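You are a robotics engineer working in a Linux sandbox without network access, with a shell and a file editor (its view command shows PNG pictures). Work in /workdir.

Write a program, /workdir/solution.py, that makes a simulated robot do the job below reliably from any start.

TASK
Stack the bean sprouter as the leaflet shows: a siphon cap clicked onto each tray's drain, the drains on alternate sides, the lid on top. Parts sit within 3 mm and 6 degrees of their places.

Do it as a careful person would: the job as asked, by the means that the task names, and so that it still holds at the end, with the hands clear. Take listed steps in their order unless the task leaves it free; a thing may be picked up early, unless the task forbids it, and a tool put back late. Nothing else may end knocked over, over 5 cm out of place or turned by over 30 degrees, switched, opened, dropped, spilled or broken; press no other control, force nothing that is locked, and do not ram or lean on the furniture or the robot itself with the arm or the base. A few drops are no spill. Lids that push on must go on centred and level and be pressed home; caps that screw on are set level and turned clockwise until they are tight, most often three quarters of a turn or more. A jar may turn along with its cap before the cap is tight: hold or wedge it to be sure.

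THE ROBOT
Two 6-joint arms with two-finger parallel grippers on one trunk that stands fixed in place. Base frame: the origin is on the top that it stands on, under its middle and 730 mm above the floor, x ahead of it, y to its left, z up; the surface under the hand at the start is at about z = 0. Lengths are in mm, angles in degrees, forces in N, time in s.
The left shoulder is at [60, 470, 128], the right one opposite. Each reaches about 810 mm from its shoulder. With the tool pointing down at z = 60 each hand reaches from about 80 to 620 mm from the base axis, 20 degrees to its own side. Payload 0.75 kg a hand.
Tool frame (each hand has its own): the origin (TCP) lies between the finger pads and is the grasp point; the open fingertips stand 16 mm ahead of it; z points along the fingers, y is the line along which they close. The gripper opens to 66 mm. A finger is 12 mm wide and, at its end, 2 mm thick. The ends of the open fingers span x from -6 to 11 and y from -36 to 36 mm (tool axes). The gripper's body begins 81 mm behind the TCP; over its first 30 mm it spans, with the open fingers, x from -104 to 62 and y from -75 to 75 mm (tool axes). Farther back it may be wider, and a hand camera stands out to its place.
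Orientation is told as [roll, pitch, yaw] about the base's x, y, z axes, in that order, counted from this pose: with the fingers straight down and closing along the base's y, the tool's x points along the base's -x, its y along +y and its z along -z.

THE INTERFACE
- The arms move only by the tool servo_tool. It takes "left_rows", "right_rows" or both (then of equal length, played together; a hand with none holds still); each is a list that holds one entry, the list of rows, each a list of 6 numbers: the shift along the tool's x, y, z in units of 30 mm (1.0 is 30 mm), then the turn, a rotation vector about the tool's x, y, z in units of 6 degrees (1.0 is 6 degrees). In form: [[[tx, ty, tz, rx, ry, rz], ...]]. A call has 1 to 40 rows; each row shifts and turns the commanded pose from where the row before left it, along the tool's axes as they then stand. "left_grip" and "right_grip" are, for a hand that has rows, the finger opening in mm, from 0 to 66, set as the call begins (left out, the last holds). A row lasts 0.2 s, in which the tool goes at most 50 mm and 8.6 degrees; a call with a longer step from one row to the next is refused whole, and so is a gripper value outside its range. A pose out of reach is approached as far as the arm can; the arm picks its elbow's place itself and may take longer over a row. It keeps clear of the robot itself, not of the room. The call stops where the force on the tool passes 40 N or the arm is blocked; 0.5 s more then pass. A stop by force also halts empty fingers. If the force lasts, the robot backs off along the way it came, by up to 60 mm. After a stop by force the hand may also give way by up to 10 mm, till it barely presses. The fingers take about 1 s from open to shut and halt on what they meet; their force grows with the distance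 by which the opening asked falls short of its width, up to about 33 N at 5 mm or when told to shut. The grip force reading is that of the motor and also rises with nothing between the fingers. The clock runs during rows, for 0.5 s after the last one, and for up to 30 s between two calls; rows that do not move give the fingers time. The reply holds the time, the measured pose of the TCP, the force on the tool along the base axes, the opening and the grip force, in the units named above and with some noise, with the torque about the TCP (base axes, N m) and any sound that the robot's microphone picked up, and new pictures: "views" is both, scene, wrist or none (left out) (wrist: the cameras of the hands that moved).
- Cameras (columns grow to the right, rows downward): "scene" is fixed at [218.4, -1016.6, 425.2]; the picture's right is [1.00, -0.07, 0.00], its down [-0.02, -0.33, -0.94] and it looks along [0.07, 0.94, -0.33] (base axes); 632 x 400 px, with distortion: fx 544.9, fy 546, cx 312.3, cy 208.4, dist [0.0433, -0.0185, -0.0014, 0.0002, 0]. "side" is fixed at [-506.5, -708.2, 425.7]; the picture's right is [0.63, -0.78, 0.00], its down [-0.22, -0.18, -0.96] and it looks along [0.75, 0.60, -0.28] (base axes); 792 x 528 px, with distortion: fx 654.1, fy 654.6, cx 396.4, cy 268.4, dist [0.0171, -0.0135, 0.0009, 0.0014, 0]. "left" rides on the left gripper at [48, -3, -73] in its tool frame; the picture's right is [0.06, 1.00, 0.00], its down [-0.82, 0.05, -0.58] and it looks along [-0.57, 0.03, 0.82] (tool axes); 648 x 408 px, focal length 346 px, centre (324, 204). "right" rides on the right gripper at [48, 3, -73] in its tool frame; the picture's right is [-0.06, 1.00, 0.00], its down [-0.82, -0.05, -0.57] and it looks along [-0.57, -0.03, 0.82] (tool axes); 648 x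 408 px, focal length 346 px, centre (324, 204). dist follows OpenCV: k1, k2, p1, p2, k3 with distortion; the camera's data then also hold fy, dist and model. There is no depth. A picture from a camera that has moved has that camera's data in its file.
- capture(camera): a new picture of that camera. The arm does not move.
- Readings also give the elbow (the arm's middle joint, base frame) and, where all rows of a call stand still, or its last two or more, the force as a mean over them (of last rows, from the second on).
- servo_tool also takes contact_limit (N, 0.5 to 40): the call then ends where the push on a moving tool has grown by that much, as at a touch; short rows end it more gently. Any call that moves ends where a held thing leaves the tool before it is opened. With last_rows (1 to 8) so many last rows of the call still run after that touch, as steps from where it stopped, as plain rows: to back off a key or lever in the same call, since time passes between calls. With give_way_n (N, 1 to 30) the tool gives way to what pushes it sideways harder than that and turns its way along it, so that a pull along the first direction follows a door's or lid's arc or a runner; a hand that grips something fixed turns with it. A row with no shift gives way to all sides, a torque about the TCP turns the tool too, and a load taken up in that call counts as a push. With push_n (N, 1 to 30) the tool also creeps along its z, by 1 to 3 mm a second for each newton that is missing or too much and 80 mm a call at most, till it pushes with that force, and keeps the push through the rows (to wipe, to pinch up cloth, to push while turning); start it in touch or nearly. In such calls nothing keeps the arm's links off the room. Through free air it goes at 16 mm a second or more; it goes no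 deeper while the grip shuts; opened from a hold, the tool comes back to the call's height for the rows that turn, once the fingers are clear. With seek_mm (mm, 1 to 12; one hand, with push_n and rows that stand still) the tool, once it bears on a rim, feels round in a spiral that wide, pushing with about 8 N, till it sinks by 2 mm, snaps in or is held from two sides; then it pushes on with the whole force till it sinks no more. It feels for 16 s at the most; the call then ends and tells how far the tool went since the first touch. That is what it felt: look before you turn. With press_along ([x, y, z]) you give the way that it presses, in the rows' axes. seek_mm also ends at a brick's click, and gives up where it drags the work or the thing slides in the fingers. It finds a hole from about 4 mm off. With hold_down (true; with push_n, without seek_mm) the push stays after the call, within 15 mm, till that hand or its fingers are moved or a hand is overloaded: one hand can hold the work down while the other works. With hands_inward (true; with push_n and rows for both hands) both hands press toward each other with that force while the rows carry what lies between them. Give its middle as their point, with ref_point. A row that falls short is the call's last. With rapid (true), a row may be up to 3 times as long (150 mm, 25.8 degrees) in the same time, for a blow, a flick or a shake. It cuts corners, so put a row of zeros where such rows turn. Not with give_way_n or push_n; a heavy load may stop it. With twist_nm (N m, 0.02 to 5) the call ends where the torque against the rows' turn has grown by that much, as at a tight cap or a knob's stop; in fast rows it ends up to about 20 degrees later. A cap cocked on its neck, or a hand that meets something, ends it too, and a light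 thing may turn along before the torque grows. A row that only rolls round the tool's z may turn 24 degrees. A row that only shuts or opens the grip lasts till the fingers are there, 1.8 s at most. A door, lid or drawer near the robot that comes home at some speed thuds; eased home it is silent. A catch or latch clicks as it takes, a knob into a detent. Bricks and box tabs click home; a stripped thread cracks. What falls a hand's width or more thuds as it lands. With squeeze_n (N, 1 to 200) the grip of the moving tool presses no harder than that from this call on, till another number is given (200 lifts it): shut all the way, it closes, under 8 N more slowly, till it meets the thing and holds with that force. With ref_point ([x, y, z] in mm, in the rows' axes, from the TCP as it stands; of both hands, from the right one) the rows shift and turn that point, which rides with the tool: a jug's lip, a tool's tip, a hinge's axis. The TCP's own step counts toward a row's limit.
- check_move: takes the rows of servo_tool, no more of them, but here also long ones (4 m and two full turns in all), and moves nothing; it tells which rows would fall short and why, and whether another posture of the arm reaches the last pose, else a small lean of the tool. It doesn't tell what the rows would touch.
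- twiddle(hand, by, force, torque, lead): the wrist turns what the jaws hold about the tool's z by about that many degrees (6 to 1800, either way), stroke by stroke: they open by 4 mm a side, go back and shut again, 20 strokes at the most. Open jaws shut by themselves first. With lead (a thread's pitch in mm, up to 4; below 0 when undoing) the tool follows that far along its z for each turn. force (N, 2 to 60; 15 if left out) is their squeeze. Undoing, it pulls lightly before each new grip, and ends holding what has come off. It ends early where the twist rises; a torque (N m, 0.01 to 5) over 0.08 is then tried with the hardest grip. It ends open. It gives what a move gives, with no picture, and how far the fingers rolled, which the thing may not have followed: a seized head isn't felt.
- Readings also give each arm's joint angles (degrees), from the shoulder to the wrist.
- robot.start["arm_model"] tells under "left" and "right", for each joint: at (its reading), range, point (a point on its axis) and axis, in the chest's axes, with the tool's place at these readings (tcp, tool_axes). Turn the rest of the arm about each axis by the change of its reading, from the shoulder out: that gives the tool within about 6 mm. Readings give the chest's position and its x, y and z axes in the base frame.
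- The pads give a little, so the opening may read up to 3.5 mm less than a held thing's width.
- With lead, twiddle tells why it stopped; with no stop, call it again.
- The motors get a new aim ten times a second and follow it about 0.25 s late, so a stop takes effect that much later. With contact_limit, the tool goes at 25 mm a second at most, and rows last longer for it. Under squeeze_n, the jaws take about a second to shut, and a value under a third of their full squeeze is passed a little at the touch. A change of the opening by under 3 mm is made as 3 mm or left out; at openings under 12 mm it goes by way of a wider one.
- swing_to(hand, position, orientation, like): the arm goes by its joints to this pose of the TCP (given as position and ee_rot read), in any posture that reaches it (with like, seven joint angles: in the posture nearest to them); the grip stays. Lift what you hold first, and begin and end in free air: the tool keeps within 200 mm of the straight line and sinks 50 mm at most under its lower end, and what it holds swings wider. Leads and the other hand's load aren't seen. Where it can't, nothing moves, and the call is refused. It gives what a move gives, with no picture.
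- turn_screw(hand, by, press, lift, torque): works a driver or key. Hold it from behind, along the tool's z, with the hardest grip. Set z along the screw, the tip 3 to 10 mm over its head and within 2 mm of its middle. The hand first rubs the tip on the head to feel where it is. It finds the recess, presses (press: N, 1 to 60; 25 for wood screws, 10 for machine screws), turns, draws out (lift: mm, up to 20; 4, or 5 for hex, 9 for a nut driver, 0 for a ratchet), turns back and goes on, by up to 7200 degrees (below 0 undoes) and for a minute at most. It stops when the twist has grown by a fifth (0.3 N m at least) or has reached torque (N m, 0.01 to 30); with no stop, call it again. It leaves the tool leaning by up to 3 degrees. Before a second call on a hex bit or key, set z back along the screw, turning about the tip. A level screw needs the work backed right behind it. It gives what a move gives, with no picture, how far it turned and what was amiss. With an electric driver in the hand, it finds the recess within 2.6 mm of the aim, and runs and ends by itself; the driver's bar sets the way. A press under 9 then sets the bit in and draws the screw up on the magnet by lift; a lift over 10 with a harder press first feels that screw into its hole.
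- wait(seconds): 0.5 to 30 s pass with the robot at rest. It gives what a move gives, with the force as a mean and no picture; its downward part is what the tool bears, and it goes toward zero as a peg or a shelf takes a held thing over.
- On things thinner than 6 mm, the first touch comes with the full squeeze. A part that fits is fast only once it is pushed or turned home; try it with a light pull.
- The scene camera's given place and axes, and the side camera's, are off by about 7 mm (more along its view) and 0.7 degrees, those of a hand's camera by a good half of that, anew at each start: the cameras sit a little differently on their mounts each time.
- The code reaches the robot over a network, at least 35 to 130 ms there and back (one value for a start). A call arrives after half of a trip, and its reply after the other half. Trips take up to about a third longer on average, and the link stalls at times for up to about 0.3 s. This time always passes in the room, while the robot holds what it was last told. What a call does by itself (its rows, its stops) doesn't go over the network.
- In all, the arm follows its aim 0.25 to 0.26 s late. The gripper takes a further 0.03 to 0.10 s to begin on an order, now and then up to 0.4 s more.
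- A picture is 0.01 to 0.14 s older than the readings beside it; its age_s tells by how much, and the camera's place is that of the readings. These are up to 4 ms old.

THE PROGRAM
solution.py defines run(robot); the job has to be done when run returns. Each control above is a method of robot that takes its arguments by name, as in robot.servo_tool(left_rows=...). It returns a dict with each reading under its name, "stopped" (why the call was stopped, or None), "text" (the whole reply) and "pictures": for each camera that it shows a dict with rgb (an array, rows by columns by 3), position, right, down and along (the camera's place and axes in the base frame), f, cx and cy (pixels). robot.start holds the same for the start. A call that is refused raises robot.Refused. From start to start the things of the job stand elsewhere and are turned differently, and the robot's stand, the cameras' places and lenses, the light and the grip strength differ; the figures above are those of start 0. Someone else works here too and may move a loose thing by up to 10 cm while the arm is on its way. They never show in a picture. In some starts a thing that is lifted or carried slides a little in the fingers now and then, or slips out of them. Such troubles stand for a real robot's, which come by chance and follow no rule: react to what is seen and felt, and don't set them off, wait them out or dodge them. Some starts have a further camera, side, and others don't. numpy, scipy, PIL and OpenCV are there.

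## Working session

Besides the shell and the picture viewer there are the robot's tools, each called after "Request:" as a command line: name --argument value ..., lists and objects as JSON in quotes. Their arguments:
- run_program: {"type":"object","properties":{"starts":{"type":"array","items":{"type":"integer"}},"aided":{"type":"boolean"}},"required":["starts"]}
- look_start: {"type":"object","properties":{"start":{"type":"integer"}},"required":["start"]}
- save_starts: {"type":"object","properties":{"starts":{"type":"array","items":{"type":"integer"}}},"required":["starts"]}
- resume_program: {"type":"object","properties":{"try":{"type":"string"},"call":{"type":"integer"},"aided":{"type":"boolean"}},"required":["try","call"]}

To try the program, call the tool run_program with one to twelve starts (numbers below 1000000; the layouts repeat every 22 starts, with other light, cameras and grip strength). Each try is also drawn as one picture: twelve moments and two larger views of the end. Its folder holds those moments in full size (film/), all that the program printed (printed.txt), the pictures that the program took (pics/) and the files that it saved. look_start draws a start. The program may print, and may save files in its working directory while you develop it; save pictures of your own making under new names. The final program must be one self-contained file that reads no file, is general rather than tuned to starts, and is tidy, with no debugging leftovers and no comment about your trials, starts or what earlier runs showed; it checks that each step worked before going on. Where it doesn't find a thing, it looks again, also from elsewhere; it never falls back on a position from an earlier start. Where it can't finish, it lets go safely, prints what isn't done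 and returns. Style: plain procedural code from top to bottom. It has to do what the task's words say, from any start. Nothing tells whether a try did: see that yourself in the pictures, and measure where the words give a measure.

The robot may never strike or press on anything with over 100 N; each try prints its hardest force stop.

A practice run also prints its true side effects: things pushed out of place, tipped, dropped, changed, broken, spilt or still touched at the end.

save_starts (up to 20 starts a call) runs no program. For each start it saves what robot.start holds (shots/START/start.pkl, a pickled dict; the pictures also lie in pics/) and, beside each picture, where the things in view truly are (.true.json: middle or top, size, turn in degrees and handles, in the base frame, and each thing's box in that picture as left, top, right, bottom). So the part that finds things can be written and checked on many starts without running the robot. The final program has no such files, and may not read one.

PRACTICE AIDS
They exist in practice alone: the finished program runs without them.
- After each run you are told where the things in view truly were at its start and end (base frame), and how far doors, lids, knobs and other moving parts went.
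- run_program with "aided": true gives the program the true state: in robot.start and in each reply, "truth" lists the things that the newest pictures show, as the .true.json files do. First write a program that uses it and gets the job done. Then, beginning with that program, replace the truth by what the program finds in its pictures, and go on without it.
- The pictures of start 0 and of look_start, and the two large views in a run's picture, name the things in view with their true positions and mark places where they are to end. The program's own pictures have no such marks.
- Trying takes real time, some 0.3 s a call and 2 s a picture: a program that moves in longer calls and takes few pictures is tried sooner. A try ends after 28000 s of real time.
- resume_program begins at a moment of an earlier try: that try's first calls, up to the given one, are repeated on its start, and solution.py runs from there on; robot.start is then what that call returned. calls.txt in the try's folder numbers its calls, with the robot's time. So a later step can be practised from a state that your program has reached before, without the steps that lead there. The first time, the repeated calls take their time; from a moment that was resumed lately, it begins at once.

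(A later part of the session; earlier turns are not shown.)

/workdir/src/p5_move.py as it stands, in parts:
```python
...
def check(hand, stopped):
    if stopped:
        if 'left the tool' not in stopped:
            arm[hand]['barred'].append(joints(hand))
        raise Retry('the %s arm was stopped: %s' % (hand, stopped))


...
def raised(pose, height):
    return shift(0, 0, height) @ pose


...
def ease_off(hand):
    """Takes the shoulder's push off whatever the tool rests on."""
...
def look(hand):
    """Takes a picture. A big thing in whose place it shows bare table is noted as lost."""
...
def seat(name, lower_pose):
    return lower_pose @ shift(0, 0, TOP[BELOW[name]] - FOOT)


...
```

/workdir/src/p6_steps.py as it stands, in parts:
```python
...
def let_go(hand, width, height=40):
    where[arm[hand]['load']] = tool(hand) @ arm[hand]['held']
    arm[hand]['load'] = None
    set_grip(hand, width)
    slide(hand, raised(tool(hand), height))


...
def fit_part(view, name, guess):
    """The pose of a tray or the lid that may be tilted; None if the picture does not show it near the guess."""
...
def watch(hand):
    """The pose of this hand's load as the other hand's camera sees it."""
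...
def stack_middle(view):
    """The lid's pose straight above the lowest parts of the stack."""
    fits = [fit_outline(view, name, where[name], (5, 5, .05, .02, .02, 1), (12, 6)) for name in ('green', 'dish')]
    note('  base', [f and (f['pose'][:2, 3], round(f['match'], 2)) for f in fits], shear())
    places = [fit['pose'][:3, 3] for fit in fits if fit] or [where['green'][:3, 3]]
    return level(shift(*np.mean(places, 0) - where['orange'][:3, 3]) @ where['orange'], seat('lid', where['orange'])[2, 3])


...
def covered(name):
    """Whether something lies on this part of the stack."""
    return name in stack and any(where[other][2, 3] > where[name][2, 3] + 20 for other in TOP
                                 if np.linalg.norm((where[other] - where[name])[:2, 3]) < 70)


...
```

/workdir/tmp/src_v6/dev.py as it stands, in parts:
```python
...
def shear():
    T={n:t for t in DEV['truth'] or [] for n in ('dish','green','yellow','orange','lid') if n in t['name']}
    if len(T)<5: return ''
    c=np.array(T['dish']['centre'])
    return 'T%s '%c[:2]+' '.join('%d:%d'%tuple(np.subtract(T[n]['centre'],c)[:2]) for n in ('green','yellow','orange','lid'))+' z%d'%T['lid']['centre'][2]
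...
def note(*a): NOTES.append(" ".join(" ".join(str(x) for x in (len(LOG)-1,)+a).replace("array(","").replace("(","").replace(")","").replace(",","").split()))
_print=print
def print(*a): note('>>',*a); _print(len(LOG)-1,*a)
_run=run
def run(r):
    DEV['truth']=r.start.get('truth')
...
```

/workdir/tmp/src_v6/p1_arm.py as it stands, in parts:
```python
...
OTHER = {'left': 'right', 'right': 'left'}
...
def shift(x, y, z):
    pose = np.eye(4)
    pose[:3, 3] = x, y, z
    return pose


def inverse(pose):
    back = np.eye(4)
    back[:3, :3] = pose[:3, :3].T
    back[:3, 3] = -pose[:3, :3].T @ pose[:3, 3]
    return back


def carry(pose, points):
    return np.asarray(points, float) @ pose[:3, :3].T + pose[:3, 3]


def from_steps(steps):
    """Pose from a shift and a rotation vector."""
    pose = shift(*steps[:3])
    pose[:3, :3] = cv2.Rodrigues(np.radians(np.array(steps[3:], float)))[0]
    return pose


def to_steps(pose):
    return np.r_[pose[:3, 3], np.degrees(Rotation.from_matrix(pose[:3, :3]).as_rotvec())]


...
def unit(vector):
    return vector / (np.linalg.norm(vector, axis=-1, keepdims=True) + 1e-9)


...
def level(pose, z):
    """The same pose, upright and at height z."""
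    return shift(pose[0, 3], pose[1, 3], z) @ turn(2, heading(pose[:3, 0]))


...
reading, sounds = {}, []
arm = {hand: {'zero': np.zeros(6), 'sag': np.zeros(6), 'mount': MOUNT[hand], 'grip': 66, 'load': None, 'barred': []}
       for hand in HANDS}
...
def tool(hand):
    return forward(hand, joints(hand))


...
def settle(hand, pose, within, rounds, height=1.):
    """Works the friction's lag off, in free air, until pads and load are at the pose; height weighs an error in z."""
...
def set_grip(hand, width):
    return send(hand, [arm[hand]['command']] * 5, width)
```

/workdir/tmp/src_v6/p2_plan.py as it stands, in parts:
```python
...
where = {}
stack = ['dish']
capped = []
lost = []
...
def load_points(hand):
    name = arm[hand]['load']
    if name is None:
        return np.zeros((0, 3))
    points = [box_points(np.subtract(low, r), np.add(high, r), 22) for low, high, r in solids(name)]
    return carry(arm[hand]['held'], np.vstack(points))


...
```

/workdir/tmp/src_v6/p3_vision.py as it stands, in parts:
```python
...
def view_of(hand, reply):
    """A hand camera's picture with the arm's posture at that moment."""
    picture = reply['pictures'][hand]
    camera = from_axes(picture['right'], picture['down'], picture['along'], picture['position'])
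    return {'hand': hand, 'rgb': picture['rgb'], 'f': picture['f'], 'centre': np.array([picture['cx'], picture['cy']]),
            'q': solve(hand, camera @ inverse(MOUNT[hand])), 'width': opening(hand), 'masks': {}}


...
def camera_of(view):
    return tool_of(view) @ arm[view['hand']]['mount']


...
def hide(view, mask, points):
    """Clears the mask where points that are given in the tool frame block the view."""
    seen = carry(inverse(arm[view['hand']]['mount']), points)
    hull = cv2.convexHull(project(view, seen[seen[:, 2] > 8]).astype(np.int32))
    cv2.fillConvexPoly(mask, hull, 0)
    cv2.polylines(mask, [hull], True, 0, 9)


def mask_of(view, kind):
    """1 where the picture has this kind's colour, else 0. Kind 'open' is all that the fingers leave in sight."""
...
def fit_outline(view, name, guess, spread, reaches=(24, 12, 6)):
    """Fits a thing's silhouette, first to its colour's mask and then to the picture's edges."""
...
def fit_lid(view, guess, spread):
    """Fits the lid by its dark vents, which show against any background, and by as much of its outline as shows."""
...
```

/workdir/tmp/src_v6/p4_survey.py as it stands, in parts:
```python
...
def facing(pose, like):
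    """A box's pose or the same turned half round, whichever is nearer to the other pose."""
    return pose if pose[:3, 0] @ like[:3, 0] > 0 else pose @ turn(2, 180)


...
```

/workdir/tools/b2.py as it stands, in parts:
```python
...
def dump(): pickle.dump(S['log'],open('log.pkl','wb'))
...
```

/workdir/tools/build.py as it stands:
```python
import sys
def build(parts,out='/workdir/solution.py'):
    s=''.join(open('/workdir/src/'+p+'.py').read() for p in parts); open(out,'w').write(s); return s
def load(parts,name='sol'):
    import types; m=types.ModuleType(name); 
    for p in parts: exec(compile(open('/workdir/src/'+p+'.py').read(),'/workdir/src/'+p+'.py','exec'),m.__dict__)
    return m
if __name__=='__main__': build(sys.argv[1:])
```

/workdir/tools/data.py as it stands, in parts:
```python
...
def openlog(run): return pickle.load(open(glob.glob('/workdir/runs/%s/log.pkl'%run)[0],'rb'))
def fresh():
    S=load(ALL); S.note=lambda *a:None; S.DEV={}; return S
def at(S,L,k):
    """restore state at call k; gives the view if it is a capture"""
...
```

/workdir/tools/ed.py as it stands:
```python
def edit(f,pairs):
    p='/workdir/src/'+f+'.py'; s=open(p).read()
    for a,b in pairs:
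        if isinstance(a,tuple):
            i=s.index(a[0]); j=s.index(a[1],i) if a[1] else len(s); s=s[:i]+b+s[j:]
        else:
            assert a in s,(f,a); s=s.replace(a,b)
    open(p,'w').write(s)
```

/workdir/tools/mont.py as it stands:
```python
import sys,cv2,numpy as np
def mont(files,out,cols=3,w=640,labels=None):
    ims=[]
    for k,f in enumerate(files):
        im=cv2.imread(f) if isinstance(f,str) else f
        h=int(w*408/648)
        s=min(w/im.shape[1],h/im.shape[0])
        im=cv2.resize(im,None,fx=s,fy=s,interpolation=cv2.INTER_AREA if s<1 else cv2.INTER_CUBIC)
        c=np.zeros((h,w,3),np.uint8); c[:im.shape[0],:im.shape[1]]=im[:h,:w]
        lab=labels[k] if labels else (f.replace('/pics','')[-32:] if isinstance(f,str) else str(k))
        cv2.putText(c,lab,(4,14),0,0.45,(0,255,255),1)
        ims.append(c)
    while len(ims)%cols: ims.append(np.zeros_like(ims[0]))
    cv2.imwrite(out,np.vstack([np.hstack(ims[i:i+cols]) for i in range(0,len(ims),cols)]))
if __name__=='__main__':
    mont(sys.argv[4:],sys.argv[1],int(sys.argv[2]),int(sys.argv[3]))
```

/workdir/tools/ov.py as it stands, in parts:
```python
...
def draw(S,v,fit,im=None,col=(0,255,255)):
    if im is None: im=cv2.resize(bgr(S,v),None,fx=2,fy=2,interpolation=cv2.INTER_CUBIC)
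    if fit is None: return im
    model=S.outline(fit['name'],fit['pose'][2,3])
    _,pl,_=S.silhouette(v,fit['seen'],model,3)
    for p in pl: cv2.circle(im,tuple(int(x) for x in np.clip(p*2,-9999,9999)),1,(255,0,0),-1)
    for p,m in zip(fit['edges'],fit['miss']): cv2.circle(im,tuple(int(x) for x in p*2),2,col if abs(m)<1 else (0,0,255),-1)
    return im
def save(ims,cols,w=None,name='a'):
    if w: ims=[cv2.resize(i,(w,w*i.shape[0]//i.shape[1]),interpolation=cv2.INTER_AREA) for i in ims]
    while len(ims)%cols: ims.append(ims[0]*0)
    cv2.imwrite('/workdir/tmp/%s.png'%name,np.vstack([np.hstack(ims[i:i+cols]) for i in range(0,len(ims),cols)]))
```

View /workdir/tmp/a.png

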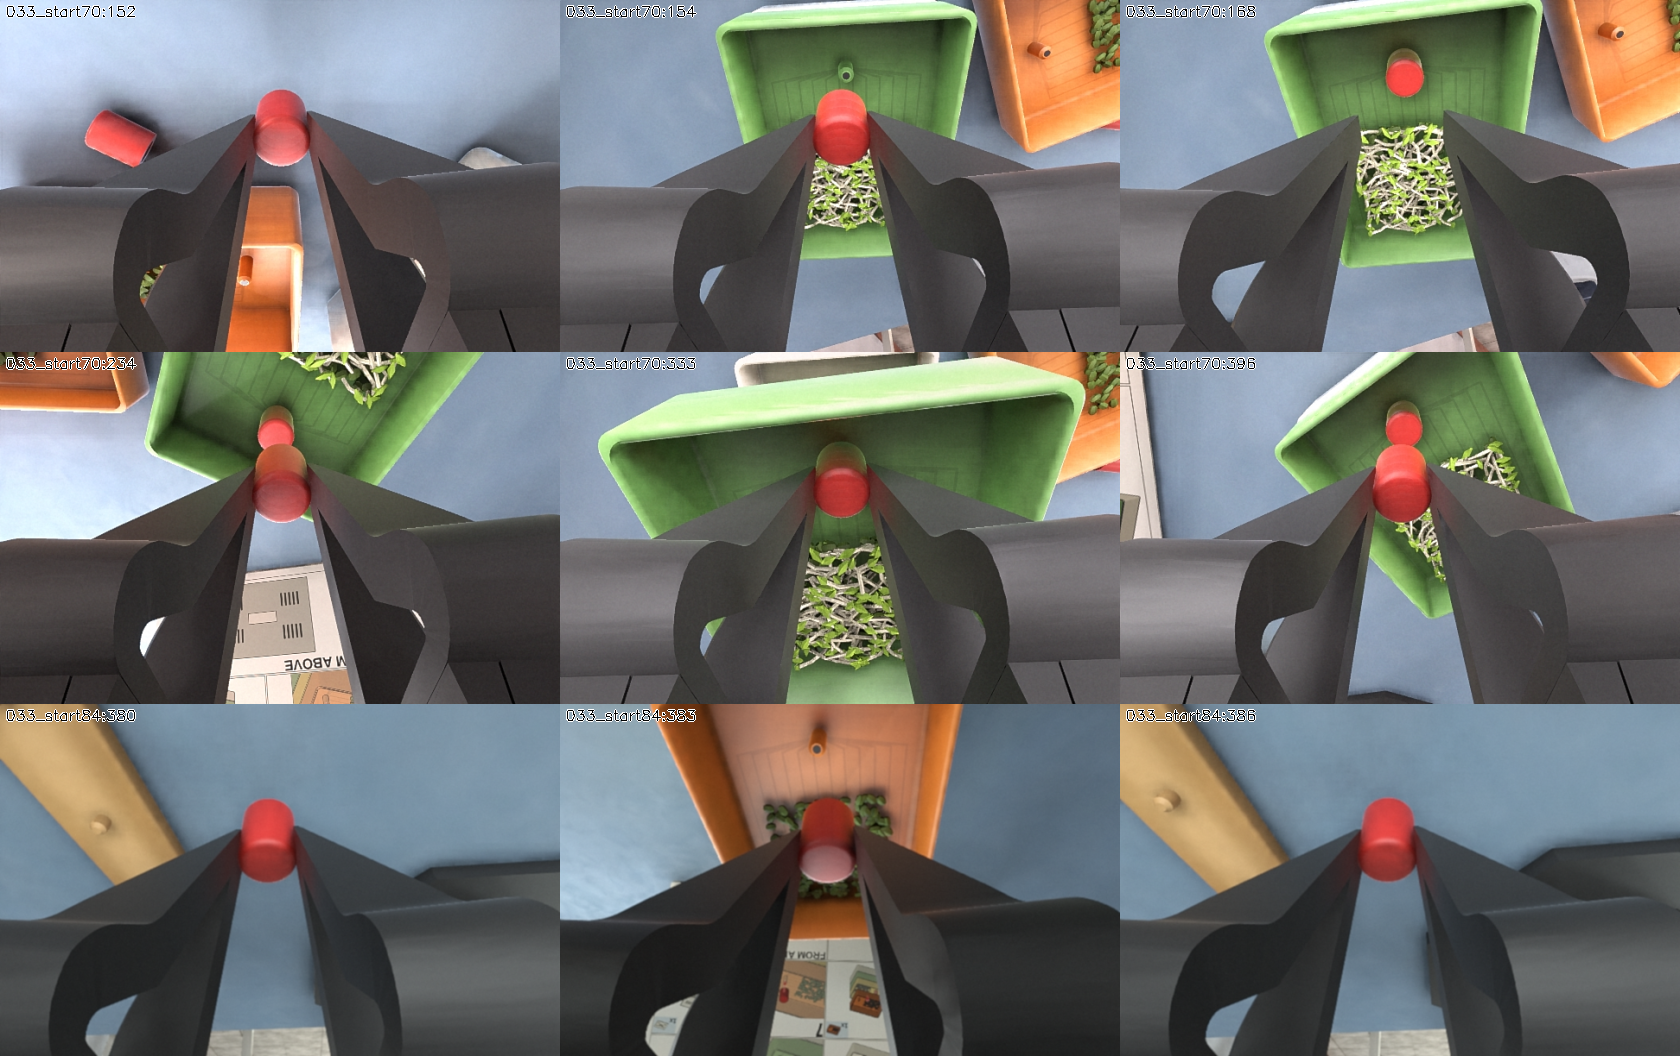

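```bash
cd /workdir && cat tools/ov.py tools/data.py | head -70; for r in 033_start77 033_start79 032_start56 033_start72 033_start73 033_start86; do echo "-- $r"; awk '/put the lid on/{p=1} p' runs/$r/notes.txt | grep -E "ref|base|off|part" | tail -12| cut -c1-150; done
```

```text
import sys; sys.path.insert(0,'/workdir/tools')
from data import *
def draw(S,v,fit,im=None,col=(0,255,255)):
    if im is None: im=cv2.resize(bgr(S,v),None,fx=2,fy=2,interpolation=cv2.INTER_CUBIC)
    if fit is None: return im
    model=S.outline(fit['name'],fit['pose'][2,3])
    _,pl,_=S.silhouette(v,fit['seen'],model,3)
    for p in pl: cv2.circle(im,tuple(int(x) for x in np.clip(p*2,-9999,9999)),1,(255,0,0),-1)
    for p,m in zip(fit['edges'],fit['miss']): cv2.circle(im,tuple(int(x) for x in p*2),2,col if abs(m)<1 else (0,0,255),-1)
    return im
def save(ims,cols,w=None,name='a'):
    if w: ims=[cv2.resize(i,(w,w*i.shape[0]//i.shape[1]),interpolation=cv2.INTER_AREA) for i in ims]
    while len(ims)%cols: ims.append(ims[0]*0)
    cv2.imwrite('/workdir/tmp/%s.png'%name,np.vstack([np.hstack(ims[i:i+cols]) for i in range(0,len(ims),cols)]))
import sys,glob,pickle,time; sys.path.insert(0,'/workdir/tools')
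import numpy as np, cv2
from build import load
from mont import mont
np.set_printoptions(suppress=True,precision=2,linewidth=170)
cv2.setNumThreads(1)
def logs(st): return pickle.load(open(sorted(glob.glob(f'/workdir/runs/009_start{st}/log.pkl')+glob.glob(f'/workdir/runs/01[01]_start{st}/log.pkl'))[0],'rb'))
def views_of(S,L,tag):
    V=[]
    for e in L:
        if e['tag']!=tag: continue
        S.reading.update(e['r'])
        for h in e['r']['pictures']:
            if len(e['args'][h+'_rows'][0])==40 and np.abs(e['args'][h+'_rows'][0][-1]).max()>1e-6: continue
            V.append(S.view_of(h,e['r']))
    return V
def true_poses(S,L):
    out={}; k=0; T=[]
    for e in L:
        for t in e['r'].get('truth',[]):
            if not any(u['name']==t['name'] and np.allclose(u['centre'],t['centre'],atol=3) for u in T): T.append(t)
    for t in T:
        for n in ('dish','green','yellow','orange','lid','rack','leaflet'):
            if n in t['name']: out[n]=S.shift(*t['centre'][:2],0)@S.turn(2,t['yaw']+(90 if n=='rack' else 0))
        if 'siphon' in t['name']: out['cap%d'%k]=t; k+=1
    return out
def bgr(S,v): return np.clip(S.image_of(v),0,255).astype(np.uint8)[...,::-1].copy()
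ALL=['p1_arm','p2_plan','p3_vision','p4_survey','p4b_caps','p5_move','p6_steps']
def openlog(run): return pickle.load(open(glob.glob('/workdir/runs/%s/log.pkl'%run)[0],'rb'))
def fresh():
    S=load(ALL); S.note=lambda *a:None; S.DEV={}; return S
def at(S,L,k):
    """restore state at call k; gives the view if it is a capture"""
    e=L[k]; S.where.clear(); S.where.update(e['where']); S.stack[:],S.capped[:],S.lost[:]=e['state']
    for h in S.HANDS: S.arm[h].update(e['arm'][h])
    j=k
    while L[j]['name']=='capture': j-=1
    S.reading.update(L[j]['r'])
    if e['name']=='capture': return S.view_of(e['args']['camera'],e['r'])
-- 033_start77
444 ref [ 3.3 0.6 3.8 -0. -0.1 0.2] 0.87 0.87
446 part [ 4.6 -1.6 21.8 1.2 -1.5 -0. ] 1.0 'gap 24.8'
450 part [ 2.1 0.9 10.8 0.1 0.3 -0.2] 0.95 'gap 11.4'
453 part [ 0.5 0.7 10. -0.1 0.7 0. ] 0.95 'gap 11.0'
455 part [ 0.7 0.6 3.1 -0. -0.2 0. ] 1.0 'gap 3.4'
458 part [ 0.5 2.7 1. 0.6 0.5 -0.2] 1.0 'gap 2.1'
459 base [[191.1 35.9] 0.42 [191. 36.1] 0.41] T[195. 37.] -1:0 -2:0 -1:0 -1:-1 z176
461 part [ 0.5 1.9 1.2 0.8 0.5 -0.1] 0.8 'gap 2.6'
481 base [[192.6 35.4] 0.42 [191.1 36.3] 0.43] T[195. 37.] 0:-1 2:0 2:-1 2:-2 z174
481 part [ 0.5 4.9 -0.5 -0.1 -0.1 0. ] 0.95 'gap 3.9'
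481 off [-0.6 -0.2 3.2]
484 part [ 0.8 6.2 -0.7 -0.1 -0.1 -0.1] 0.98 'gap 5.3'
-- 033_start79
412 ref [0.8 0. 1.3 0. 0.1 0.1] 0.77 0.71
414 part [-4.6 1.2 32.9 -0.5 0.7 -0. ] 0.75 'gap 34.3'
418 part [ 0.6 1.1 11.3 -0. 0. -0.3] 0.75 'gap 11.4'
422 part [ 0.5 0.8 12.8 -1.1 0.4 0. ] 0.75 'gap 14.4'
424 part [-0.2 -1.1 3.6 -0.1 -0.1 -0.1] 0.75 'gap 3.8'
427 part [-1.1 0.7 -0.1 -0.2 0.4 0.2] 0.75 'gap 0.6'
428 base [[283.2 -5.2] 0.29 [284.1 -4.1] 0.33] T[282. -2.] 1:-1 2:-2 2:-2 3:-2 z174
430 part [-1. 1.1 -0.4 -0.4 0.4 0.2] 0.75 'gap 0.4'
448 base [[284.8 -4.9] 0.28 [283.7 -4.3] 0.32] T[282. -2.] 1:0 0:-1 1:-2 1:-1 z174
448 part [ 1.6 -0.4 -0.2 -0.7 0.4 0. ] 0.75 'gap 1.0'
448 off [-0.1 0. 1.1]
451 part [ 1.7 -4.7 -0.1 -0.6 0.4 -0.2] 1.0 'gap 4.0'
-- 032_start56
424 ref [-0.8 -1.3 1.3 0. -0. -0.7] 0.43 0.4
426 part [ 3.4 4.1 28. -2.3 0.8 0.1] 0.75 'gap 31.2'
430 part [-2. 0.2 11.7 -0.5 -0.2 -0.1] 0.75 'gap 12.4'
437 part [-0.6 -0.1 12. -0.4 -0.8 -0. ] 0.7 'gap 13.4'
440 part [ 0.7 -1. 1.1 0.2 0.4 -0.2] 0.68 'gap 1.8'
441 base [[196.4 -36. ] 0.42 [197.6 -34.9] 0.38] T[188. -32.] -1:-1 -1:-2 -1:-2 -1:-2 z176
443 part [ 0.6 -0.9 0.9 0.3 0.4 -0.1] 0.72 'gap 1.6'
462 base [[197. -35.3] 0.45 [197.7 -35. ] 0.38] T[188. -32.] 0:-1 0:-1 2:-2 2:-2 z174
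462 part [-0.6 -3.6 -1.6 -1.2 0.1 0. ] 0.75 'gap 2.6'
462 off [ 0.5 -0.9 -0.3]
465 part [-1.1 -3.7 -1.7 -1. 0.2 0.1] 0.82 'gap 2.8'
-- 033_start72
444 ref [ 0.7 3.3 -1.2 -0.1 -0.1 0.4] 0.94 0.87
446 part [-3.9 1.4 29.3 0.5 0.8 -0.6] 0.75 'gap 30.7'
450 part [-0.5 3.6 12.5 -0. 0.3 0.2] 0.75 'gap 12.9'
455 part [-0.2 0.3 12.1 -0.6 0. -0. ] 0.75 'gap 12.7'
457 part [ 0.7 -0.3 2.8 0.5 -0.1 0. ] 0.75 'gap 3.4'
460 part [-1.6 -0.4 -0. -0.2 -0.2 -0.7] 0.75 'gap 0.6'
461 base [[200. -5.1] 0.52 [201.2 -4.1] 0.37] T[198. -8.] -1:0 -1:-1 -1:-1 0:-1 z174
463 part [-1.6 -0.4 -0.1 -0.3 -0.1 -0.7] 0.75 'gap 0.6'
480 base [[200.4 -3.8] 0.54 [201.2 -3.9] 0.38] T[198. -8.] 0:1 1:2 2:2 1:2 z174
480 part [-2.4 -4.5 -0.7 -0.7 0.1 -0.1] 0.75 'gap 4.1'
480 off [ 0.6 0.7 -1.9]
483 part [-2.6 -4.8 -0.5 -0.7 0.1 -0.1] 0.9 'gap 4.4'
-- 033_start73
424 ref [-1.1 -0.6 2. 0.1 -0. 0. ] 0.86 0.86
426 part [-0.3 0.1 23.8 -0.3 -1.2 -0.5] 0.95 'gap 25.7'
429 part [-0.8 1.5 9.6 -0.1 -0. -0.1] 0.9 'gap 9.7'
433 part [-0.8 -0.3 12.8 -0.4 -0.8 0.1] 0.9 'gap 14.2'
435 part [ 0.7 -2. 3.2 0.1 -0.1 0.2] 0.9 'gap 3.4'
438 part [-0.3 1.6 0. 0.1 0.3 0. ] 0.9 'gap 0.6'
439 base [[301.2 -0.4] 0.35 [301.6 0.4] 0.38] T[296. -3.] 0:-1 -1:-2 -1:-3 -1:-3 z175
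441 part [-0.2 1.5 -0.1 -0. 0.3 0.1] 0.9 'gap 0.5'
459 base [[301.9 0.2] 0.36 [301.6 0.5] 0.38] T[296. -3.] 0:0 1:0 2:-1 2:0 z174
459 part [ 3.1 -1.5 -0.6 0. -0.5 0.3] 0.85 'gap 2.5'
459 off [-0. -0.4 1.4]
462 part [ 2.9 -1.5 -0.5 -0.1 -0.2 0.1] 1.0 'gap 2.3'
-- 033_start86
391 ref [-0.4 -0.4 -1.4 0. -0. -0. ] 0.65 0.6
393 part [ 2.6 6.1 30.4 -0.1 1.2 -0.4] 0.6 'gap 32.0'
397 part [ 0.7 1.1 9.3 -0.1 0.1 0.2] 0.75 'gap 9.6'
399 part [ 0.7 1.4 12.5 -0.5 0. 0.2] 0.6 'gap 13.0'
402 part [-0.9 -0.3 0.1 0.8 -0.3 0.1] 0.75 'gap 1.3'
403 base [[184.1 -2.4] 0.35 [184.2 -1.3] 0.37] T[180. -6.] 1:-1 2:-1 2:-2 3:-1 z175
405 part [-1.2 -0.6 0.1 0.8 -0.2 0. ] 0.75 'gap 1.2'
420 base [[184. -2.] 0.25 [184.5 -1. ] 0.4] T[180. -6.] 1:0 2:1 2:1 2:2 z174
420 part [ 0.2 -2.7 -1.3 -0.1 -0.1 -0.2] 0.6 'gap 1.7'
420 off [ 0.1 -0.8 -2.7]
423 part [-0. -2.9 -1. -0.2 -0.1 -0.3] 0.55 'gap 1.9'
```

```bash
cd /workdir && python3 tools/calls.py 033_start79 444 453 lid orange yellow dish | cut -c1-260; python3 tools/calls.py 033_start77 478 486 lid orange yellow dish | cut -c1-260; cat tools/ev_shear.py | head -40; sed -n 323,362p src/p6_steps.py
```

```text
444 r 2 [278.   4. 187.] [  70.   33.   50.  -12.   94. -109.] cmd [  70.   32.   52.  -11.   94. -109.] g15.1 [-1. -2.  3.] lid[283.  -3. 175.] y-1 t1 orange[283.  -4. 142.] y179 t0 yellow[282.  -3. 102.] y-1 t0 dish[282.  -2.  23.] y-1 t0 
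445 r 2 [278.   4. 187.] [  70.   33.   50.  -12.   94. -109.] cmd [  70.   32.   52.  -11.   94. -109.] g15.1 [3. 7. 7.] lid[283.  -3. 175.] y-1 t1 orange[283.  -4. 142.] y179 t0 yellow[282.  -3. 102.] y-1 t0 dish[282.  -2.  23.] y-1 t0 
446 r 2 [278.   4. 187.] [  70.   33.   50.  -12.   94. -109.] cmd [  70.   32.   52.  -11.   94. -110.] g15.1 [-1. -6. -0.] lid[283.  -3. 175.] y-1 t1 orange[283.  -4. 142.] y179 t0 yellow[282.  -3. 102.] y-1 t0 dish[282.  -2.  23.] y-1 t0 
447 r 5 [276.   5. 186.] [  70.   33.   50.  -12.   94. -109.] cmd [  70.   32.   52.  -11.   94. -110.] g26.3 [2. 4. 3.] lid[283.  -3. 174.] y-1 t0 orange[283.  -4. 142.] y179 t0 yellow[282.  -3. 102.] y-1 t0 dish[282.  -2.  23.] y-1 t0 
448 cap left set lid lid[283.  -3. 174.] y-1 t0 orange[283.  -4. 142.] y179 t0 yellow[282.  -3. 102.] y-1 t0 dish[282.  -2.  23.] y-1 t0
449 r 5 [276.   4. 187.] [  70.   33.   50.  -12.   94. -109.] cmd [  70.   32.   52.  -11.   94. -110.] g40.3 [-3. -7. -1.] lid[283.   1. 174.] y-1 t0 orange[283.   0. 142.] y179 t0 yellow[282.  -1. 102.] y-1 t0 dish[282.  -2.  23.] y-1 t0 
450 r 12 [276.   5. 231.] [  70.   36.   36.  -12.  105. -111.] cmd [  70.   35.   38.  -12.  104. -111.] g40.3 [ -8. -23. -11.] lid[283.   1. 174.] y-1 t0 orange[283.   0. 142.] y179 t0 yellow[282.  -1. 102.] y-1 t0 dish[282.  -2.  23.] y-1 t0 
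451 cap left after lid lid[283.   1. 174.] y-1 t0 orange[283.   0. 142.] y179 t0 yellow[282.  -1. 102.] y-1 t0 dish[282.  -2.  23.] y-1 t0
452 l 24 [266. 478. 248.] [ -0. -28. 113.  -2.  97.   0.] cmd [  0. -28. 113.   3.  97.  -1.] g65.9 [11. -2.  7.] lid[283.   1. 174.] y-1 t0 orange[283.   0. 142.] y179 t0 yellow[282.  -1. 102.] y-1 t0 dish[282.  -2.  23.] y-1 t0 
478 r 2 [189.  52. 197.] [77. 28. 56. -4. 83.  7.] cmd [77. 30. 56. -2. 83.  7.] g15.2 [ 4. 16. 28.] lid[196.  36. 174.] y70 t0 orange[197.  36. 142.] y-110 t0 yellow[196.  37. 102.] y70 t0 dish[195.  37.  23.] y70 t0 
479 r 2 [188.  52. 197.] [78. 28. 56. -4. 83.  7.] cmd [77. 30. 56. -3. 83.  7.] g15.2 [-0. -5. 16.] lid[196.  36. 174.] y70 t0 orange[197.  36. 142.] y-110 t0 yellow[196.  37. 102.] y70 t0 dish[195.  37.  23.] y70 t0 
480 r 5 [188.  53. 188.] [78. 29. 56. -4. 83.  7.] cmd [77. 30. 56. -3. 83.  7.] g26.0 [-1. -5. 10.] lid[197.  35. 174.] y70 t0 orange[197.  36. 142.] y-110 t0 yellow[197.  37. 102.] y70 t0 dish[195.  37.  23.] y70 t0 
481 cap left set lid lid[197.  35. 174.] y70 t0 orange[197.  36. 142.] y-110 t0 yellow[197.  37. 102.] y70 t0 dish[195.  37.  23.] y70 t0
482 r 5 [183.  54. 189.] [78. 29. 56. -3. 83.  7.] cmd [77. 30. 56. -3. 83.  7.] g39.3 [-4. -5.  9.] lid[198.  35. 174.] y70 t0 orange[197.  36. 142.] y-110 t0 yellow[197.  37. 102.] y70 t0 dish[195.  37.  23.] y70 t0 
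483 r 10 [182.  54. 208.] [78. 33. 46. -3. 92.  7.] cmd [78. 33. 45. -2. 93.  7.] g40.0 [ -6. -27. -12.] lid[198.  35. 174.] y70 t0 orange[197.  36. 142.] y-110 t0 yellow[197.  37. 102.] y70 t0 dish[195.  37.  23.] y70 t0 
484 cap left after lid lid[198.  35. 174.] y70 t0 orange[197.  36. 142.] y-110 t0 yellow[197.  37. 102.] y70 t0 dish[195.  37.  23.] y70 t0
485 l 30 [273. 472. 253.] [ -4. -29. 113.   4.  94.  -1.] cmd [  3. -29. 112.  -3.  94.  -0.] g66.0 [10. -0.  8.] lid[198.  35. 174.] y70 t0 orange[197.  36. 142.] y-110 t0 yellow[197.  37. 102.] y70 t0 dish[195.  37.  23.] y70 t0 
import sys; sys.path.insert(0,'/workdir/tools')
from data import *
import os
np.set_printoptions(precision=0)
S=load(['p1_arm'])
for d in sorted(sum([glob.glob('/workdir/runs/%s'%a) for a in sys.argv[1:]],[])):
    L=pickle.load(open(d+'/log.pkl','rb')); T={}; last=None; print(os.path.basename(d))
    marks={int(l.split()[0]):l.split(None,2)[2].strip() for l in open(d+'/notes.txt') if l.split()[1:2]==['==']}
    for k,e in enumerate(L):
        for t in e['r'].get('truth') or []:
            for n in ('dish','green','yellow','orange','lid'):
                if n in t['name']: T[n]=t
        if k in marks or k==len(L)-1:
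            if 'dish' not in T: continue
            D=T['dish']; s=''
            for n in ('green','yellow','orange','lid'):
                if n in T and T[n]['centre'][2]>50:
                    o=np.subtract(T[n]['centre'],D['centre']); s+=' %s(%+d %+d z%d y%+d t%d)'%(n[0],o[0],o[1],T[n]['centre'][2],(T[n]['yaw']-D['yaw']+90)%180-90,T[n]['tilt'])
            if s: print('  ',k,'dish',D['centre'][:2],D['yaw'],s)
    pose = fit_part(look(OTHER[hand]), state['load'], tool(hand) @ state['held'])
    if pose is None or not holds(hand):
        raise Retry('the %s is not seen in the hand' % state['load'])
    state['held'] = inverse(tool(hand)) @ pose
    return pose


def nest(hand, goal):
    """Lowers the load from just above its goal and works it into its seat."""
    state = arm[hand]
    for within, rounds in ((2, 3), (.9, 12)):
        check(hand, settle(hand, over(hand, raised(goal, FOOT) @ inverse(state['held']), 6), within, rounds, .3))
        watch(hand)
    expect_nothing_moved()
    check(hand, lower(hand, (goal @ inverse(state['held']))[2, 3] - 1))
    for radius, most in ((3, 2.2), (5, SEATED), (6, SEATED)):
        if gap(goal, watch(hand)) < most:
            return
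        wiggle(hand, raised(goal, -1), radius)
    if gap(goal, watch(hand)) > SEATED:
        raise Retry('the %s does not go into its seat' % state['load'])


def stack_middle(view):
    """The lid's pose straight above the lowest parts of the stack."""
    fits = [fit_outline(view, name, where[name], (5, 5, .05, .02, .02, 1), (12, 6)) for name in ('green', 'dish')]
    note('  base', [f and (f['pose'][:2, 3], round(f['match'], 2)) for f in fits], shear())
    places = [fit['pose'][:3, 3] for fit in fits if fit] or [where['green'][:3, 3]]
    return level(shift(*np.mean(places, 0) - where['orange'][:3, 3]) @ where['orange'], seat('lid', where['orange'])[2, 3])


def straighten(hand):
    """Each seat has some play. Swaying the lid, just clear of its seat, about the stack's middle lines the trays up."""
    state, eye = arm[hand], OTHER[hand]
    middle = stack_middle(look(eye))
    for _ in range(3):
        set_grip(hand, 0)
        middle = facing(middle, watch(hand))
        for sway in (2.5, -2, 0):
            check(hand, settle(hand, middle @ shift(sway, sway, 2) @ inverse(state['held']), .7, 6, .4))
```

```bash
cd /workdir && cat > tools/ev_mid.py <<'E'
import sys,os; sys.path.insert(0,'/workdir/tools')
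from data import *
S=fresh(); S.shear=lambda:''
# cache the straightening pictures
out=[]
for d in sorted(glob.glob('/workdir/runs/03[1-9]_start*')):
    if not os.path.exists(d+'/notes.txt'): continue
    N=[l.split() for l in open(d+'/notes.txt')]
    base=[int(l[0]) for l in N if l[1:2]==['base']]
    if not base: continue
    L=openlog(os.path.basename(d))
    for k in base:
        ref=max(j for j in range(k) if L[j]['tag']=='ref lid')
        T={n:t for t in L[k]['r']['truth'] for n in ('dish','green','yellow','orange','lid') if n in t['name']}
        pack=lambda j:dict(L[j],rd={q:v for q,v in [x for x in L[:j+1] if x['name']!='capture'][-1]['r'].items() if q!='pictures'})
        out.append(dict(run=os.path.basename(d),k=k,first=k==base[0],T=T,e=pack(k),ref=pack(ref)))
pickle.dump(out,open('/workdir/tmp/mid.pkl','wb')); print(len(out))
E
export OMP_NUM_THREADS=1; python3 tools/ev_mid.py; cat > tmp/q.py <<'E'
import sys,os; sys.path.insert(0,'/workdir/tools')
from data import *
S=fresh(); S.shear=lambda:''
D=pickle.load(open('/workdir/tmp/mid.pkl','rb'))
def load_(e):
    S.where.clear(); S.where.update(e['where']); S.stack[:],S.capped[:],S.lost[:]=e['state']
    for h in S.HANDS: S.arm[h].update(e['arm'][h])
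    S.reading.update(e['rd']); return S.view_of(e['args']['camera'],e['r'])
R=[]
for d in D:
    if len(d['T'])<5: continue
    v=load_(d['ref']); rf=S.fit_outline(v,'orange',S.where['orange'],(8,8,3,.15,.15,5)); dz_ref=rf['pose'][2,3]-S.where['orange'][2,3]
    v=load_(d['e']); hand=S.OTHER[v['hand']]
    lid=S.fit_lid(v,S.tool(hand)@S.arm[hand]['held'],(6,6,6,3,3,3))
    if lid is None: print(d['run'],'no lid'); continue
    lid=lid['pose']; tz=d['T']['lid']['centre'][2]-174
    dz_lid=lid[2,3]-159-tz
    true=np.subtract(d['T']['lid']['centre'],np.mean([d['T'][n]['centre'] for n in ('dish','green')],0))[:2]
    sight=S.unit((lid[:3,3]-S.camera_of(v)[:3,3])[:2]); M=np.array([sight,[-sight[1],sight[0]]])
    row=[]
    for dz in (0,dz_ref,dz_lid):
        fits=[S.fit_outline(v,n,S.raised(S.where[n],dz),(5,5,.05,.02,.02,1),(12,6)) for n in ('green','dish')]
        p=[f['pose'][:2,3] for f in fits if f]
        row+=list(M@(lid[:2,3]-np.mean(p,0)-true)) if p else [np.nan]*2
    R.append(row); print(d['run'],d['k'],'dz %4.1f %4.1f'%(dz_ref,dz_lid),np.round(row,1))
R=np.array(R); print(np.nanmean(R,0),np.nanstd(R,0),np.nanmax(np.abs(R),0))
E
python3 tmp/q.py
```

```text
59
031_start26 401 dz  1.4  0.0 [ 1.3 -0.9  1.9 -0.9  1.3 -0.9]
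031_start26 421 dz  1.4 -0.6 [ 0.6 -0.5  1.3 -0.5  0.4 -0.5]
031_start38 427 dz  0.2 -1.2 [2.4 0.2 2.5 0.2 1.7 0.1]
031_start38 444 dz  0.2 -1.1 [ 1.1 -0.1  1.3 -0.1  0.6 -0.1]
031_start39 522 dz  0.2 -0.2 [-0.4 -1.1 -0.3 -1.  -0.5 -1.1]
031_start39 544 dz  0.2  0.3 [-1.1 -0.2 -1.1 -0.1 -1.  -0.1]
031_start40 457 dz  0.0 -0.8 [-0.1 -0.1 -0.1 -0.1 -0.4 -1.2]
031_start40 479 dz  0.0 -0.4 [ 0.4 -0.   0.4 -0.   0.2 -0.1]
031_start42 415 dz  0.2 -1.3 [1.1 1.3 1.2 1.3 0.5 1.3]
031_start42 436 dz  0.2 -1.9 [1.1 1.1 1.2 1.1 0.2 1. ]
031_start42 454 dz  0.2 -1.4 [0.7 0.7 0.8 0.7 0.1 0.7]
031_start43 471 dz -0.5 -2.0 [ 0.3 -2.   0.  -1.9 -0.9 -1.6]
031_start43 487 dz -0.5 -1.6 [-0.1 -0.1 -0.4 -1.  -1.1 -0.5]
032_start44 402 dz -0.7 -1.1 [ 1.5 -0.6  1.1 -0.6  0.9 -0.6]
032_start44 422 dz -0.7 -0.5 [ 0.8 -0.5  0.5 -0.4  0.6 -0.4]
032_start44 442 dz -0.7 -0.4 [0.6 0.5 0.2 0.5 0.5 0.5]
032_start45 395 dz -0.5 -0.7 [-0.1 -2.  -0.4 -1.8 -0.5 -1.7]
032_start45 413 dz -0.5 -0.5 [-0.4 -1.4 -0.7 -1.5 -0.7 -1.5]
032_start46 415 dz -0.6 -0.6 [ 0.4 -0.1  0.1 -0.1  0.1 -0.1]
032_start46 433 dz -0.6 -1.1 [ 0.9 -1.   0.6 -0.9  0.3 -0.9]
032_start47 449 dz -1.4 -0.8 [ 0.7 -0.4  0.2 -0.4  0.4 -0.5]
032_start47 471 dz -1.4 -1.1 [ 0.9 -0.3  0.5 -0.2  0.5 -0.2]
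032_start47 487 dz -1.4 -0.8 [0.6 0.3 0.2 0.3 0.4 0.3]
032_start49 391 dz  0.3  0.0 [0.2 0.7 0.3 0.6 0.2 0.7]
032_start49 411 dz  0.3  1.0 [-0.5  0.5 -0.4  0.4 -0.1  0.4]
032_start53 431 dz  1.3  0.0 [-0.3 -0.4  0.4 -0.3 -0.3 -0.4]
032_start53 449 dz  1.3  0.0 [-0.8 -0.4 -0.1 -0.2 -0.8 -0.4]
032_start53 469 dz  1.3  0.0 [-0.5 -0.7  0.2 -0.6 -0.4 -0.7]
032_start56 441 dz  1.3  0.5 [-0.9 -2.1 -0.4 -2.1 -0.8 -2.1]
032_start56 462 dz  1.3 -0.3 [ 0.1 -1.6  0.8 -1.6 -0.  -1.6]
032_start59 462 dz -1.2 -2.4 [ 1.9 -0.1  1.2 -0.2  0.6 -0.1]
032_start59 484 dz -1.2 -2.4 [ 1.8 -0.5  1.2 -0.5  0.6 -0.5]
032_start61 414 dz  0.4 -0.1 [-1.4 -0.4 -1.3 -0.3 -1.5 -0.3]
032_start61 433 dz  0.4 -0.1 [-0.2 -0.5 -0.2  0.8 -0.5  0.7]
032_start61 452 dz  0.4 -0.2 [-0.1 -0.   0.1 -0.  -0.2  0. ]
032_start65 385 dz -0.5 -1.3 [ 0.5 -1.1  0.1 -1.  -0.4 -0.8]
032_start65 406 dz -0.5 -1.1 [-0.4 -1.3 -0.8 -1.1 -1.2 -1. ]
033_start72 461 dz -1.2 -1.3 [ 2.1  0.1  1.5 -0.1  1.4 -0.1]
033_start72 480 dz -1.2 -1.9 [ 0.9  0.3  0.2  0.1 -0.1  0.1]
033_start73 439 dz  2.0  1.0 [-1.6 -1.2 -0.7 -1.  -1.1 -1.4]
033_start73 459 dz  2.0  1.4 [-1.9 -0.8 -1.  -0.6 -1.3 -0.6]
033_start74 415 dz  0.6 -0.8 [ 0.7  0.   0.9 -0.2  0.4  0.8]
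033_start74 430 dz  0.6 -0.1 [0.9 0.4 1.1 0.5 0.8 0.4]
033_start76 390 dz  0.8 -1.1 [ 1.1 -0.8  1.5 -0.8  0.6 -0.8]
033_start76 408 dz  0.8 -0.5 [ 0.9 -0.1  1.3 -0.1  0.6 -0.1]
033_start77 459 dz  3.8  2.9 [-2.   0.6  0.5  0.9 -0.1  0.6]
033_start77 481 dz  3.8  3.2 [-2.9 -0.1 -0.3 -0.1 -0.7  0.1]
033_start79 428 dz  1.3  1.1 [-0.4  0.5  0.2  0.7  0.1  0.7]
033_start79 448 dz  1.3  1.1 [-0.8 -0.8 -0.2 -1.1 -0.3 -1. ]
033_start80 357 dz -1.1 -0.8 [ 0.9 -0.6  0.5 -0.5  0.6 -0.6]
033_start80 379 dz -1.1 -0.7 [ 0.4 -0.6 -0.1 -0.5  0.1 -0.6]
033_start82 392 dz -0.3 -1.0 [1.9 0.1 1.8 0.1 1.5 0.1]
033_start82 414 dz -0.3 -1.2 [ 0.5  0.3  0.3  0.3 -0.1  0.2]
033_start82 430 dz -0.3 -1.4 [ 1.  -0.   0.9 -0.   0.3 -0. ]
033_start85 454 dz  0.2 -0.5 [ 0.   0.8  0.1  0.8 -0.1 -0.2]
033_start85 473 dz  0.2  0.2 [ 0.1 -0.9 -0.   0.1 -0.   0.1]
033_start85 491 dz  0.2 -0.1 [-0.1 -0.9  0.  -0.8 -0.1 -0.9]
033_start86 403 dz -1.4 -2.5 [2.8 0.7 2.2 0.7 1.6 0.7]
033_start86 420 dz -1.4 -2.7 [2.9 1.  2.2 0.9 1.6 0.9]
[ 0.34 -0.28  0.43 -0.24  0.08 -0.26] [1.13 0.76 0.83 0.76 0.74 0.74] [2.91 2.06 2.51 2.14 1.74 2.1 ]
```

```bash
cd /workdir && cat > tmp/q.py <<'E'
import sys,os; sys.path.insert(0,'/workdir/tools')
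from data import *
S=fresh(); S.shear=lambda:''
D=pickle.load(open('/workdir/tmp/mid.pkl','rb'))
def load_(e):
    S.where.clear(); S.where.update(e['where']); S.stack[:],S.capped[:],S.lost[:]=e['state']
    for h in S.HANDS: S.arm[h].update(e['arm'][h])
    S.reading.update(e['rd']); return S.view_of(e['args']['camera'],e['r'])
R=[]
for d in D:
    if len(d['T'])<5 or d['first']: continue
    v=load_(d['e']); hand=S.OTHER[v['hand']]
    lid=S.fit_lid(v,S.tool(hand)@S.arm[hand]['held'],(6,6,6,3,3,3))['pose']
    lid2=S.fit_lid(v,S.level(lid,lid[2,3]),(6,6,6,.1,.1,3))['pose']
    true=np.subtract(d['T']['lid']['centre'],d['T']['dish']['centre'])[:2]
    sight=S.unit((lid[:3,3]-S.camera_of(v)[:3,3])[:2]); M=np.array([sight,[-sight[1],sight[0]]])
    row=[]
    for l,tilt in ((lid,0),(lid2,0),(lid,1),(lid,.5)):
        rot=S.to_steps(S.inverse(S.level(l,l[2,3]))@l)*tilt
        fr=S.level(l,l[2,3])@S.from_steps(rot)
        C=fr@S.inverse(S.level(l,159))
        fits=[S.fit_outline(v,n,C@S.where[n],(5,5,.05,.02,.02,1),(12,6)) for n in ('green','dish')]
        p=[S.carry(S.inverse(C),f['pose'][:3,3])[:2] if f else [np.nan]*2 for f in fits]
        row.append([M@(l[:2,3]-q-true) for q in (p[0],p[1],np.nanmean(p,0))])
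    R.append(row)
R=np.array(R)
for i,n in enumerate(('lid','lid level','own tilt','half tilt')):
    print(n); 
    for j,m in enumerate(('green','dish','mean')): print('  ',m,np.nanmean(R[:,i,j],0),np.nanstd(R[:,i,j],0),np.nanmax(np.abs(R[:,i,j]),0),np.isnan(R[:,i,j,0]).sum())
E
export OMP_NUM_THREADS=1; python3 tmp/q.py
```

```text
lid
   green [-0.42 -0.02] [0.87 1.15] [1.73 3.05] 0
   dish [ 0.28 -0.42] [0.81 0.7 ] [2.59 2.06] 0
   mean [-0.07 -0.22] [0.8  0.85] [1.95 2.06] 0
lid level
   green [-0.15 -0.09] [0.97 1.15] [2.12 2.99] 0
   dish [ 0.55 -0.42] [0.88 0.72] [2.67 2.29] 0
   mean [ 0.2  -0.25] [0.9  0.86] [2.03 2.04] 0
own tilt
   green [-0.88  0.26] [0.88 1.08] [2.84 2.27] 0
   dish [-0.47  0.3 ] [1.02 0.48] [2.39 1.47] 0
   mean [-0.67  0.28] [0.9 0.7] [2.5  1.53] 0
half tilt
   green [-0.64  0.17] [0.85 1.05] [2.21 2.56] 0
   dish [-0.1  -0.06] [0.88 0.5 ] [2.49 1.03] 0
   mean [-0.37  0.05] [0.82 0.72] [1.87 1.54] 0
```

```bash
cd /workdir && cat > tmp/e.py <<'E'
import sys; sys.path.insert(0,'/workdir/tools')
from ed import edit
edit('p6_steps',[(('def stack_middle(view):','def covered(name):'),'''def stack_middle(view, lid):
    """The lid's seat straight above the lowest parts of the stack, at the height at which this camera sees the lid."""
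    usual = facing(seat('lid', where['orange']), lid)
    rise = lid[2, 3] - usual[2, 3]
    green, dish = (fit_outline(view, name, raised(where[name], rise), (5, 5, .05, .02, .02, 1), (12, 6))
                   for name in ('green', 'dish'))
    note('  base', [f and (f['pose'][:2, 3], round(f['match'], 2)) for f in (green, dish)], shear())
    places = [fit['pose'][:3, 3] for fit in (green, dish, dish) if fit] or [lid[:3, 3]]
    return level(shift(*np.mean(places, 0) - usual[:3, 3]) @ usual, lid[2, 3])


def straighten(hand, goal):
    """Each seat has some play. Swaying the lid, just clear of its seat, about the stack's middle lines the trays up."""
    state, eye = arm[hand], OTHER[hand]
    middle = stack_middle(look(eye), goal)
    for _ in range(3):
        set_grip(hand, 0)
        watch(hand)
        for sway in (2.5, -2, 0):
            pose = level(middle, goal[2, 3] + 2) @ shift(sway, sway, 0)
            check(hand, settle(hand, pose @ inverse(state['held']), .7, 6, .4))
        ease_off(hand)
        set_grip(hand, 34)
        view = look(eye)
        lid = fit_part(view, 'lid', middle)
        if lid is None:
            break
        middle = stack_middle(view, lid)
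        note('  off', (lid - middle)[:3, 3])
        if np.linalg.norm((lid - middle)[:2, 3]) < 1.3:
            break
    return level(middle, goal[2, 3])


'''),
('''goal = straighten(hand)
    let_go(hand, 40 if name == 'lid' else 26)''','''goal = straighten(hand, goal)
    let_go(hand, 34 if name == 'lid' else 26)''')])
edit('p5_move',[('[((0, 0, 20), 0)]','[((0, 0, 23), 0)]')])
E
python3 tmp/e.py; cat > tmp/q.py <<'E'
import sys,os; sys.path.insert(0,'/workdir/tools')
from ov import *
S=fresh(); L=openlog('033_start70'); ims=[]
for k in (154,168):
    v=at(S,L,k)
    if S.arm['right']['load']: S.hide(v,S.mask_of(v,'open'),S.load_points('right'))
    f=S.fit_outline(v,'green',S.where['green'],(8,8,2,.5,.5,3),(40,20,10,6))
    im=draw(S,v,f); ims.append(im[:520,200:1150])
    m=(S.mask_of(v,'green')*200*(.3+.7*S.mask_of(v,'open'))).astype(np.uint8); ims.append(cv2.cvtColor(cv2.resize(m,None,fx=2,fy=2),cv2.COLOR_GRAY2BGR)[:520,200:1150])
save(ims,2,800)
E
python3 tmp/q.py
```

```text
(no output)
```

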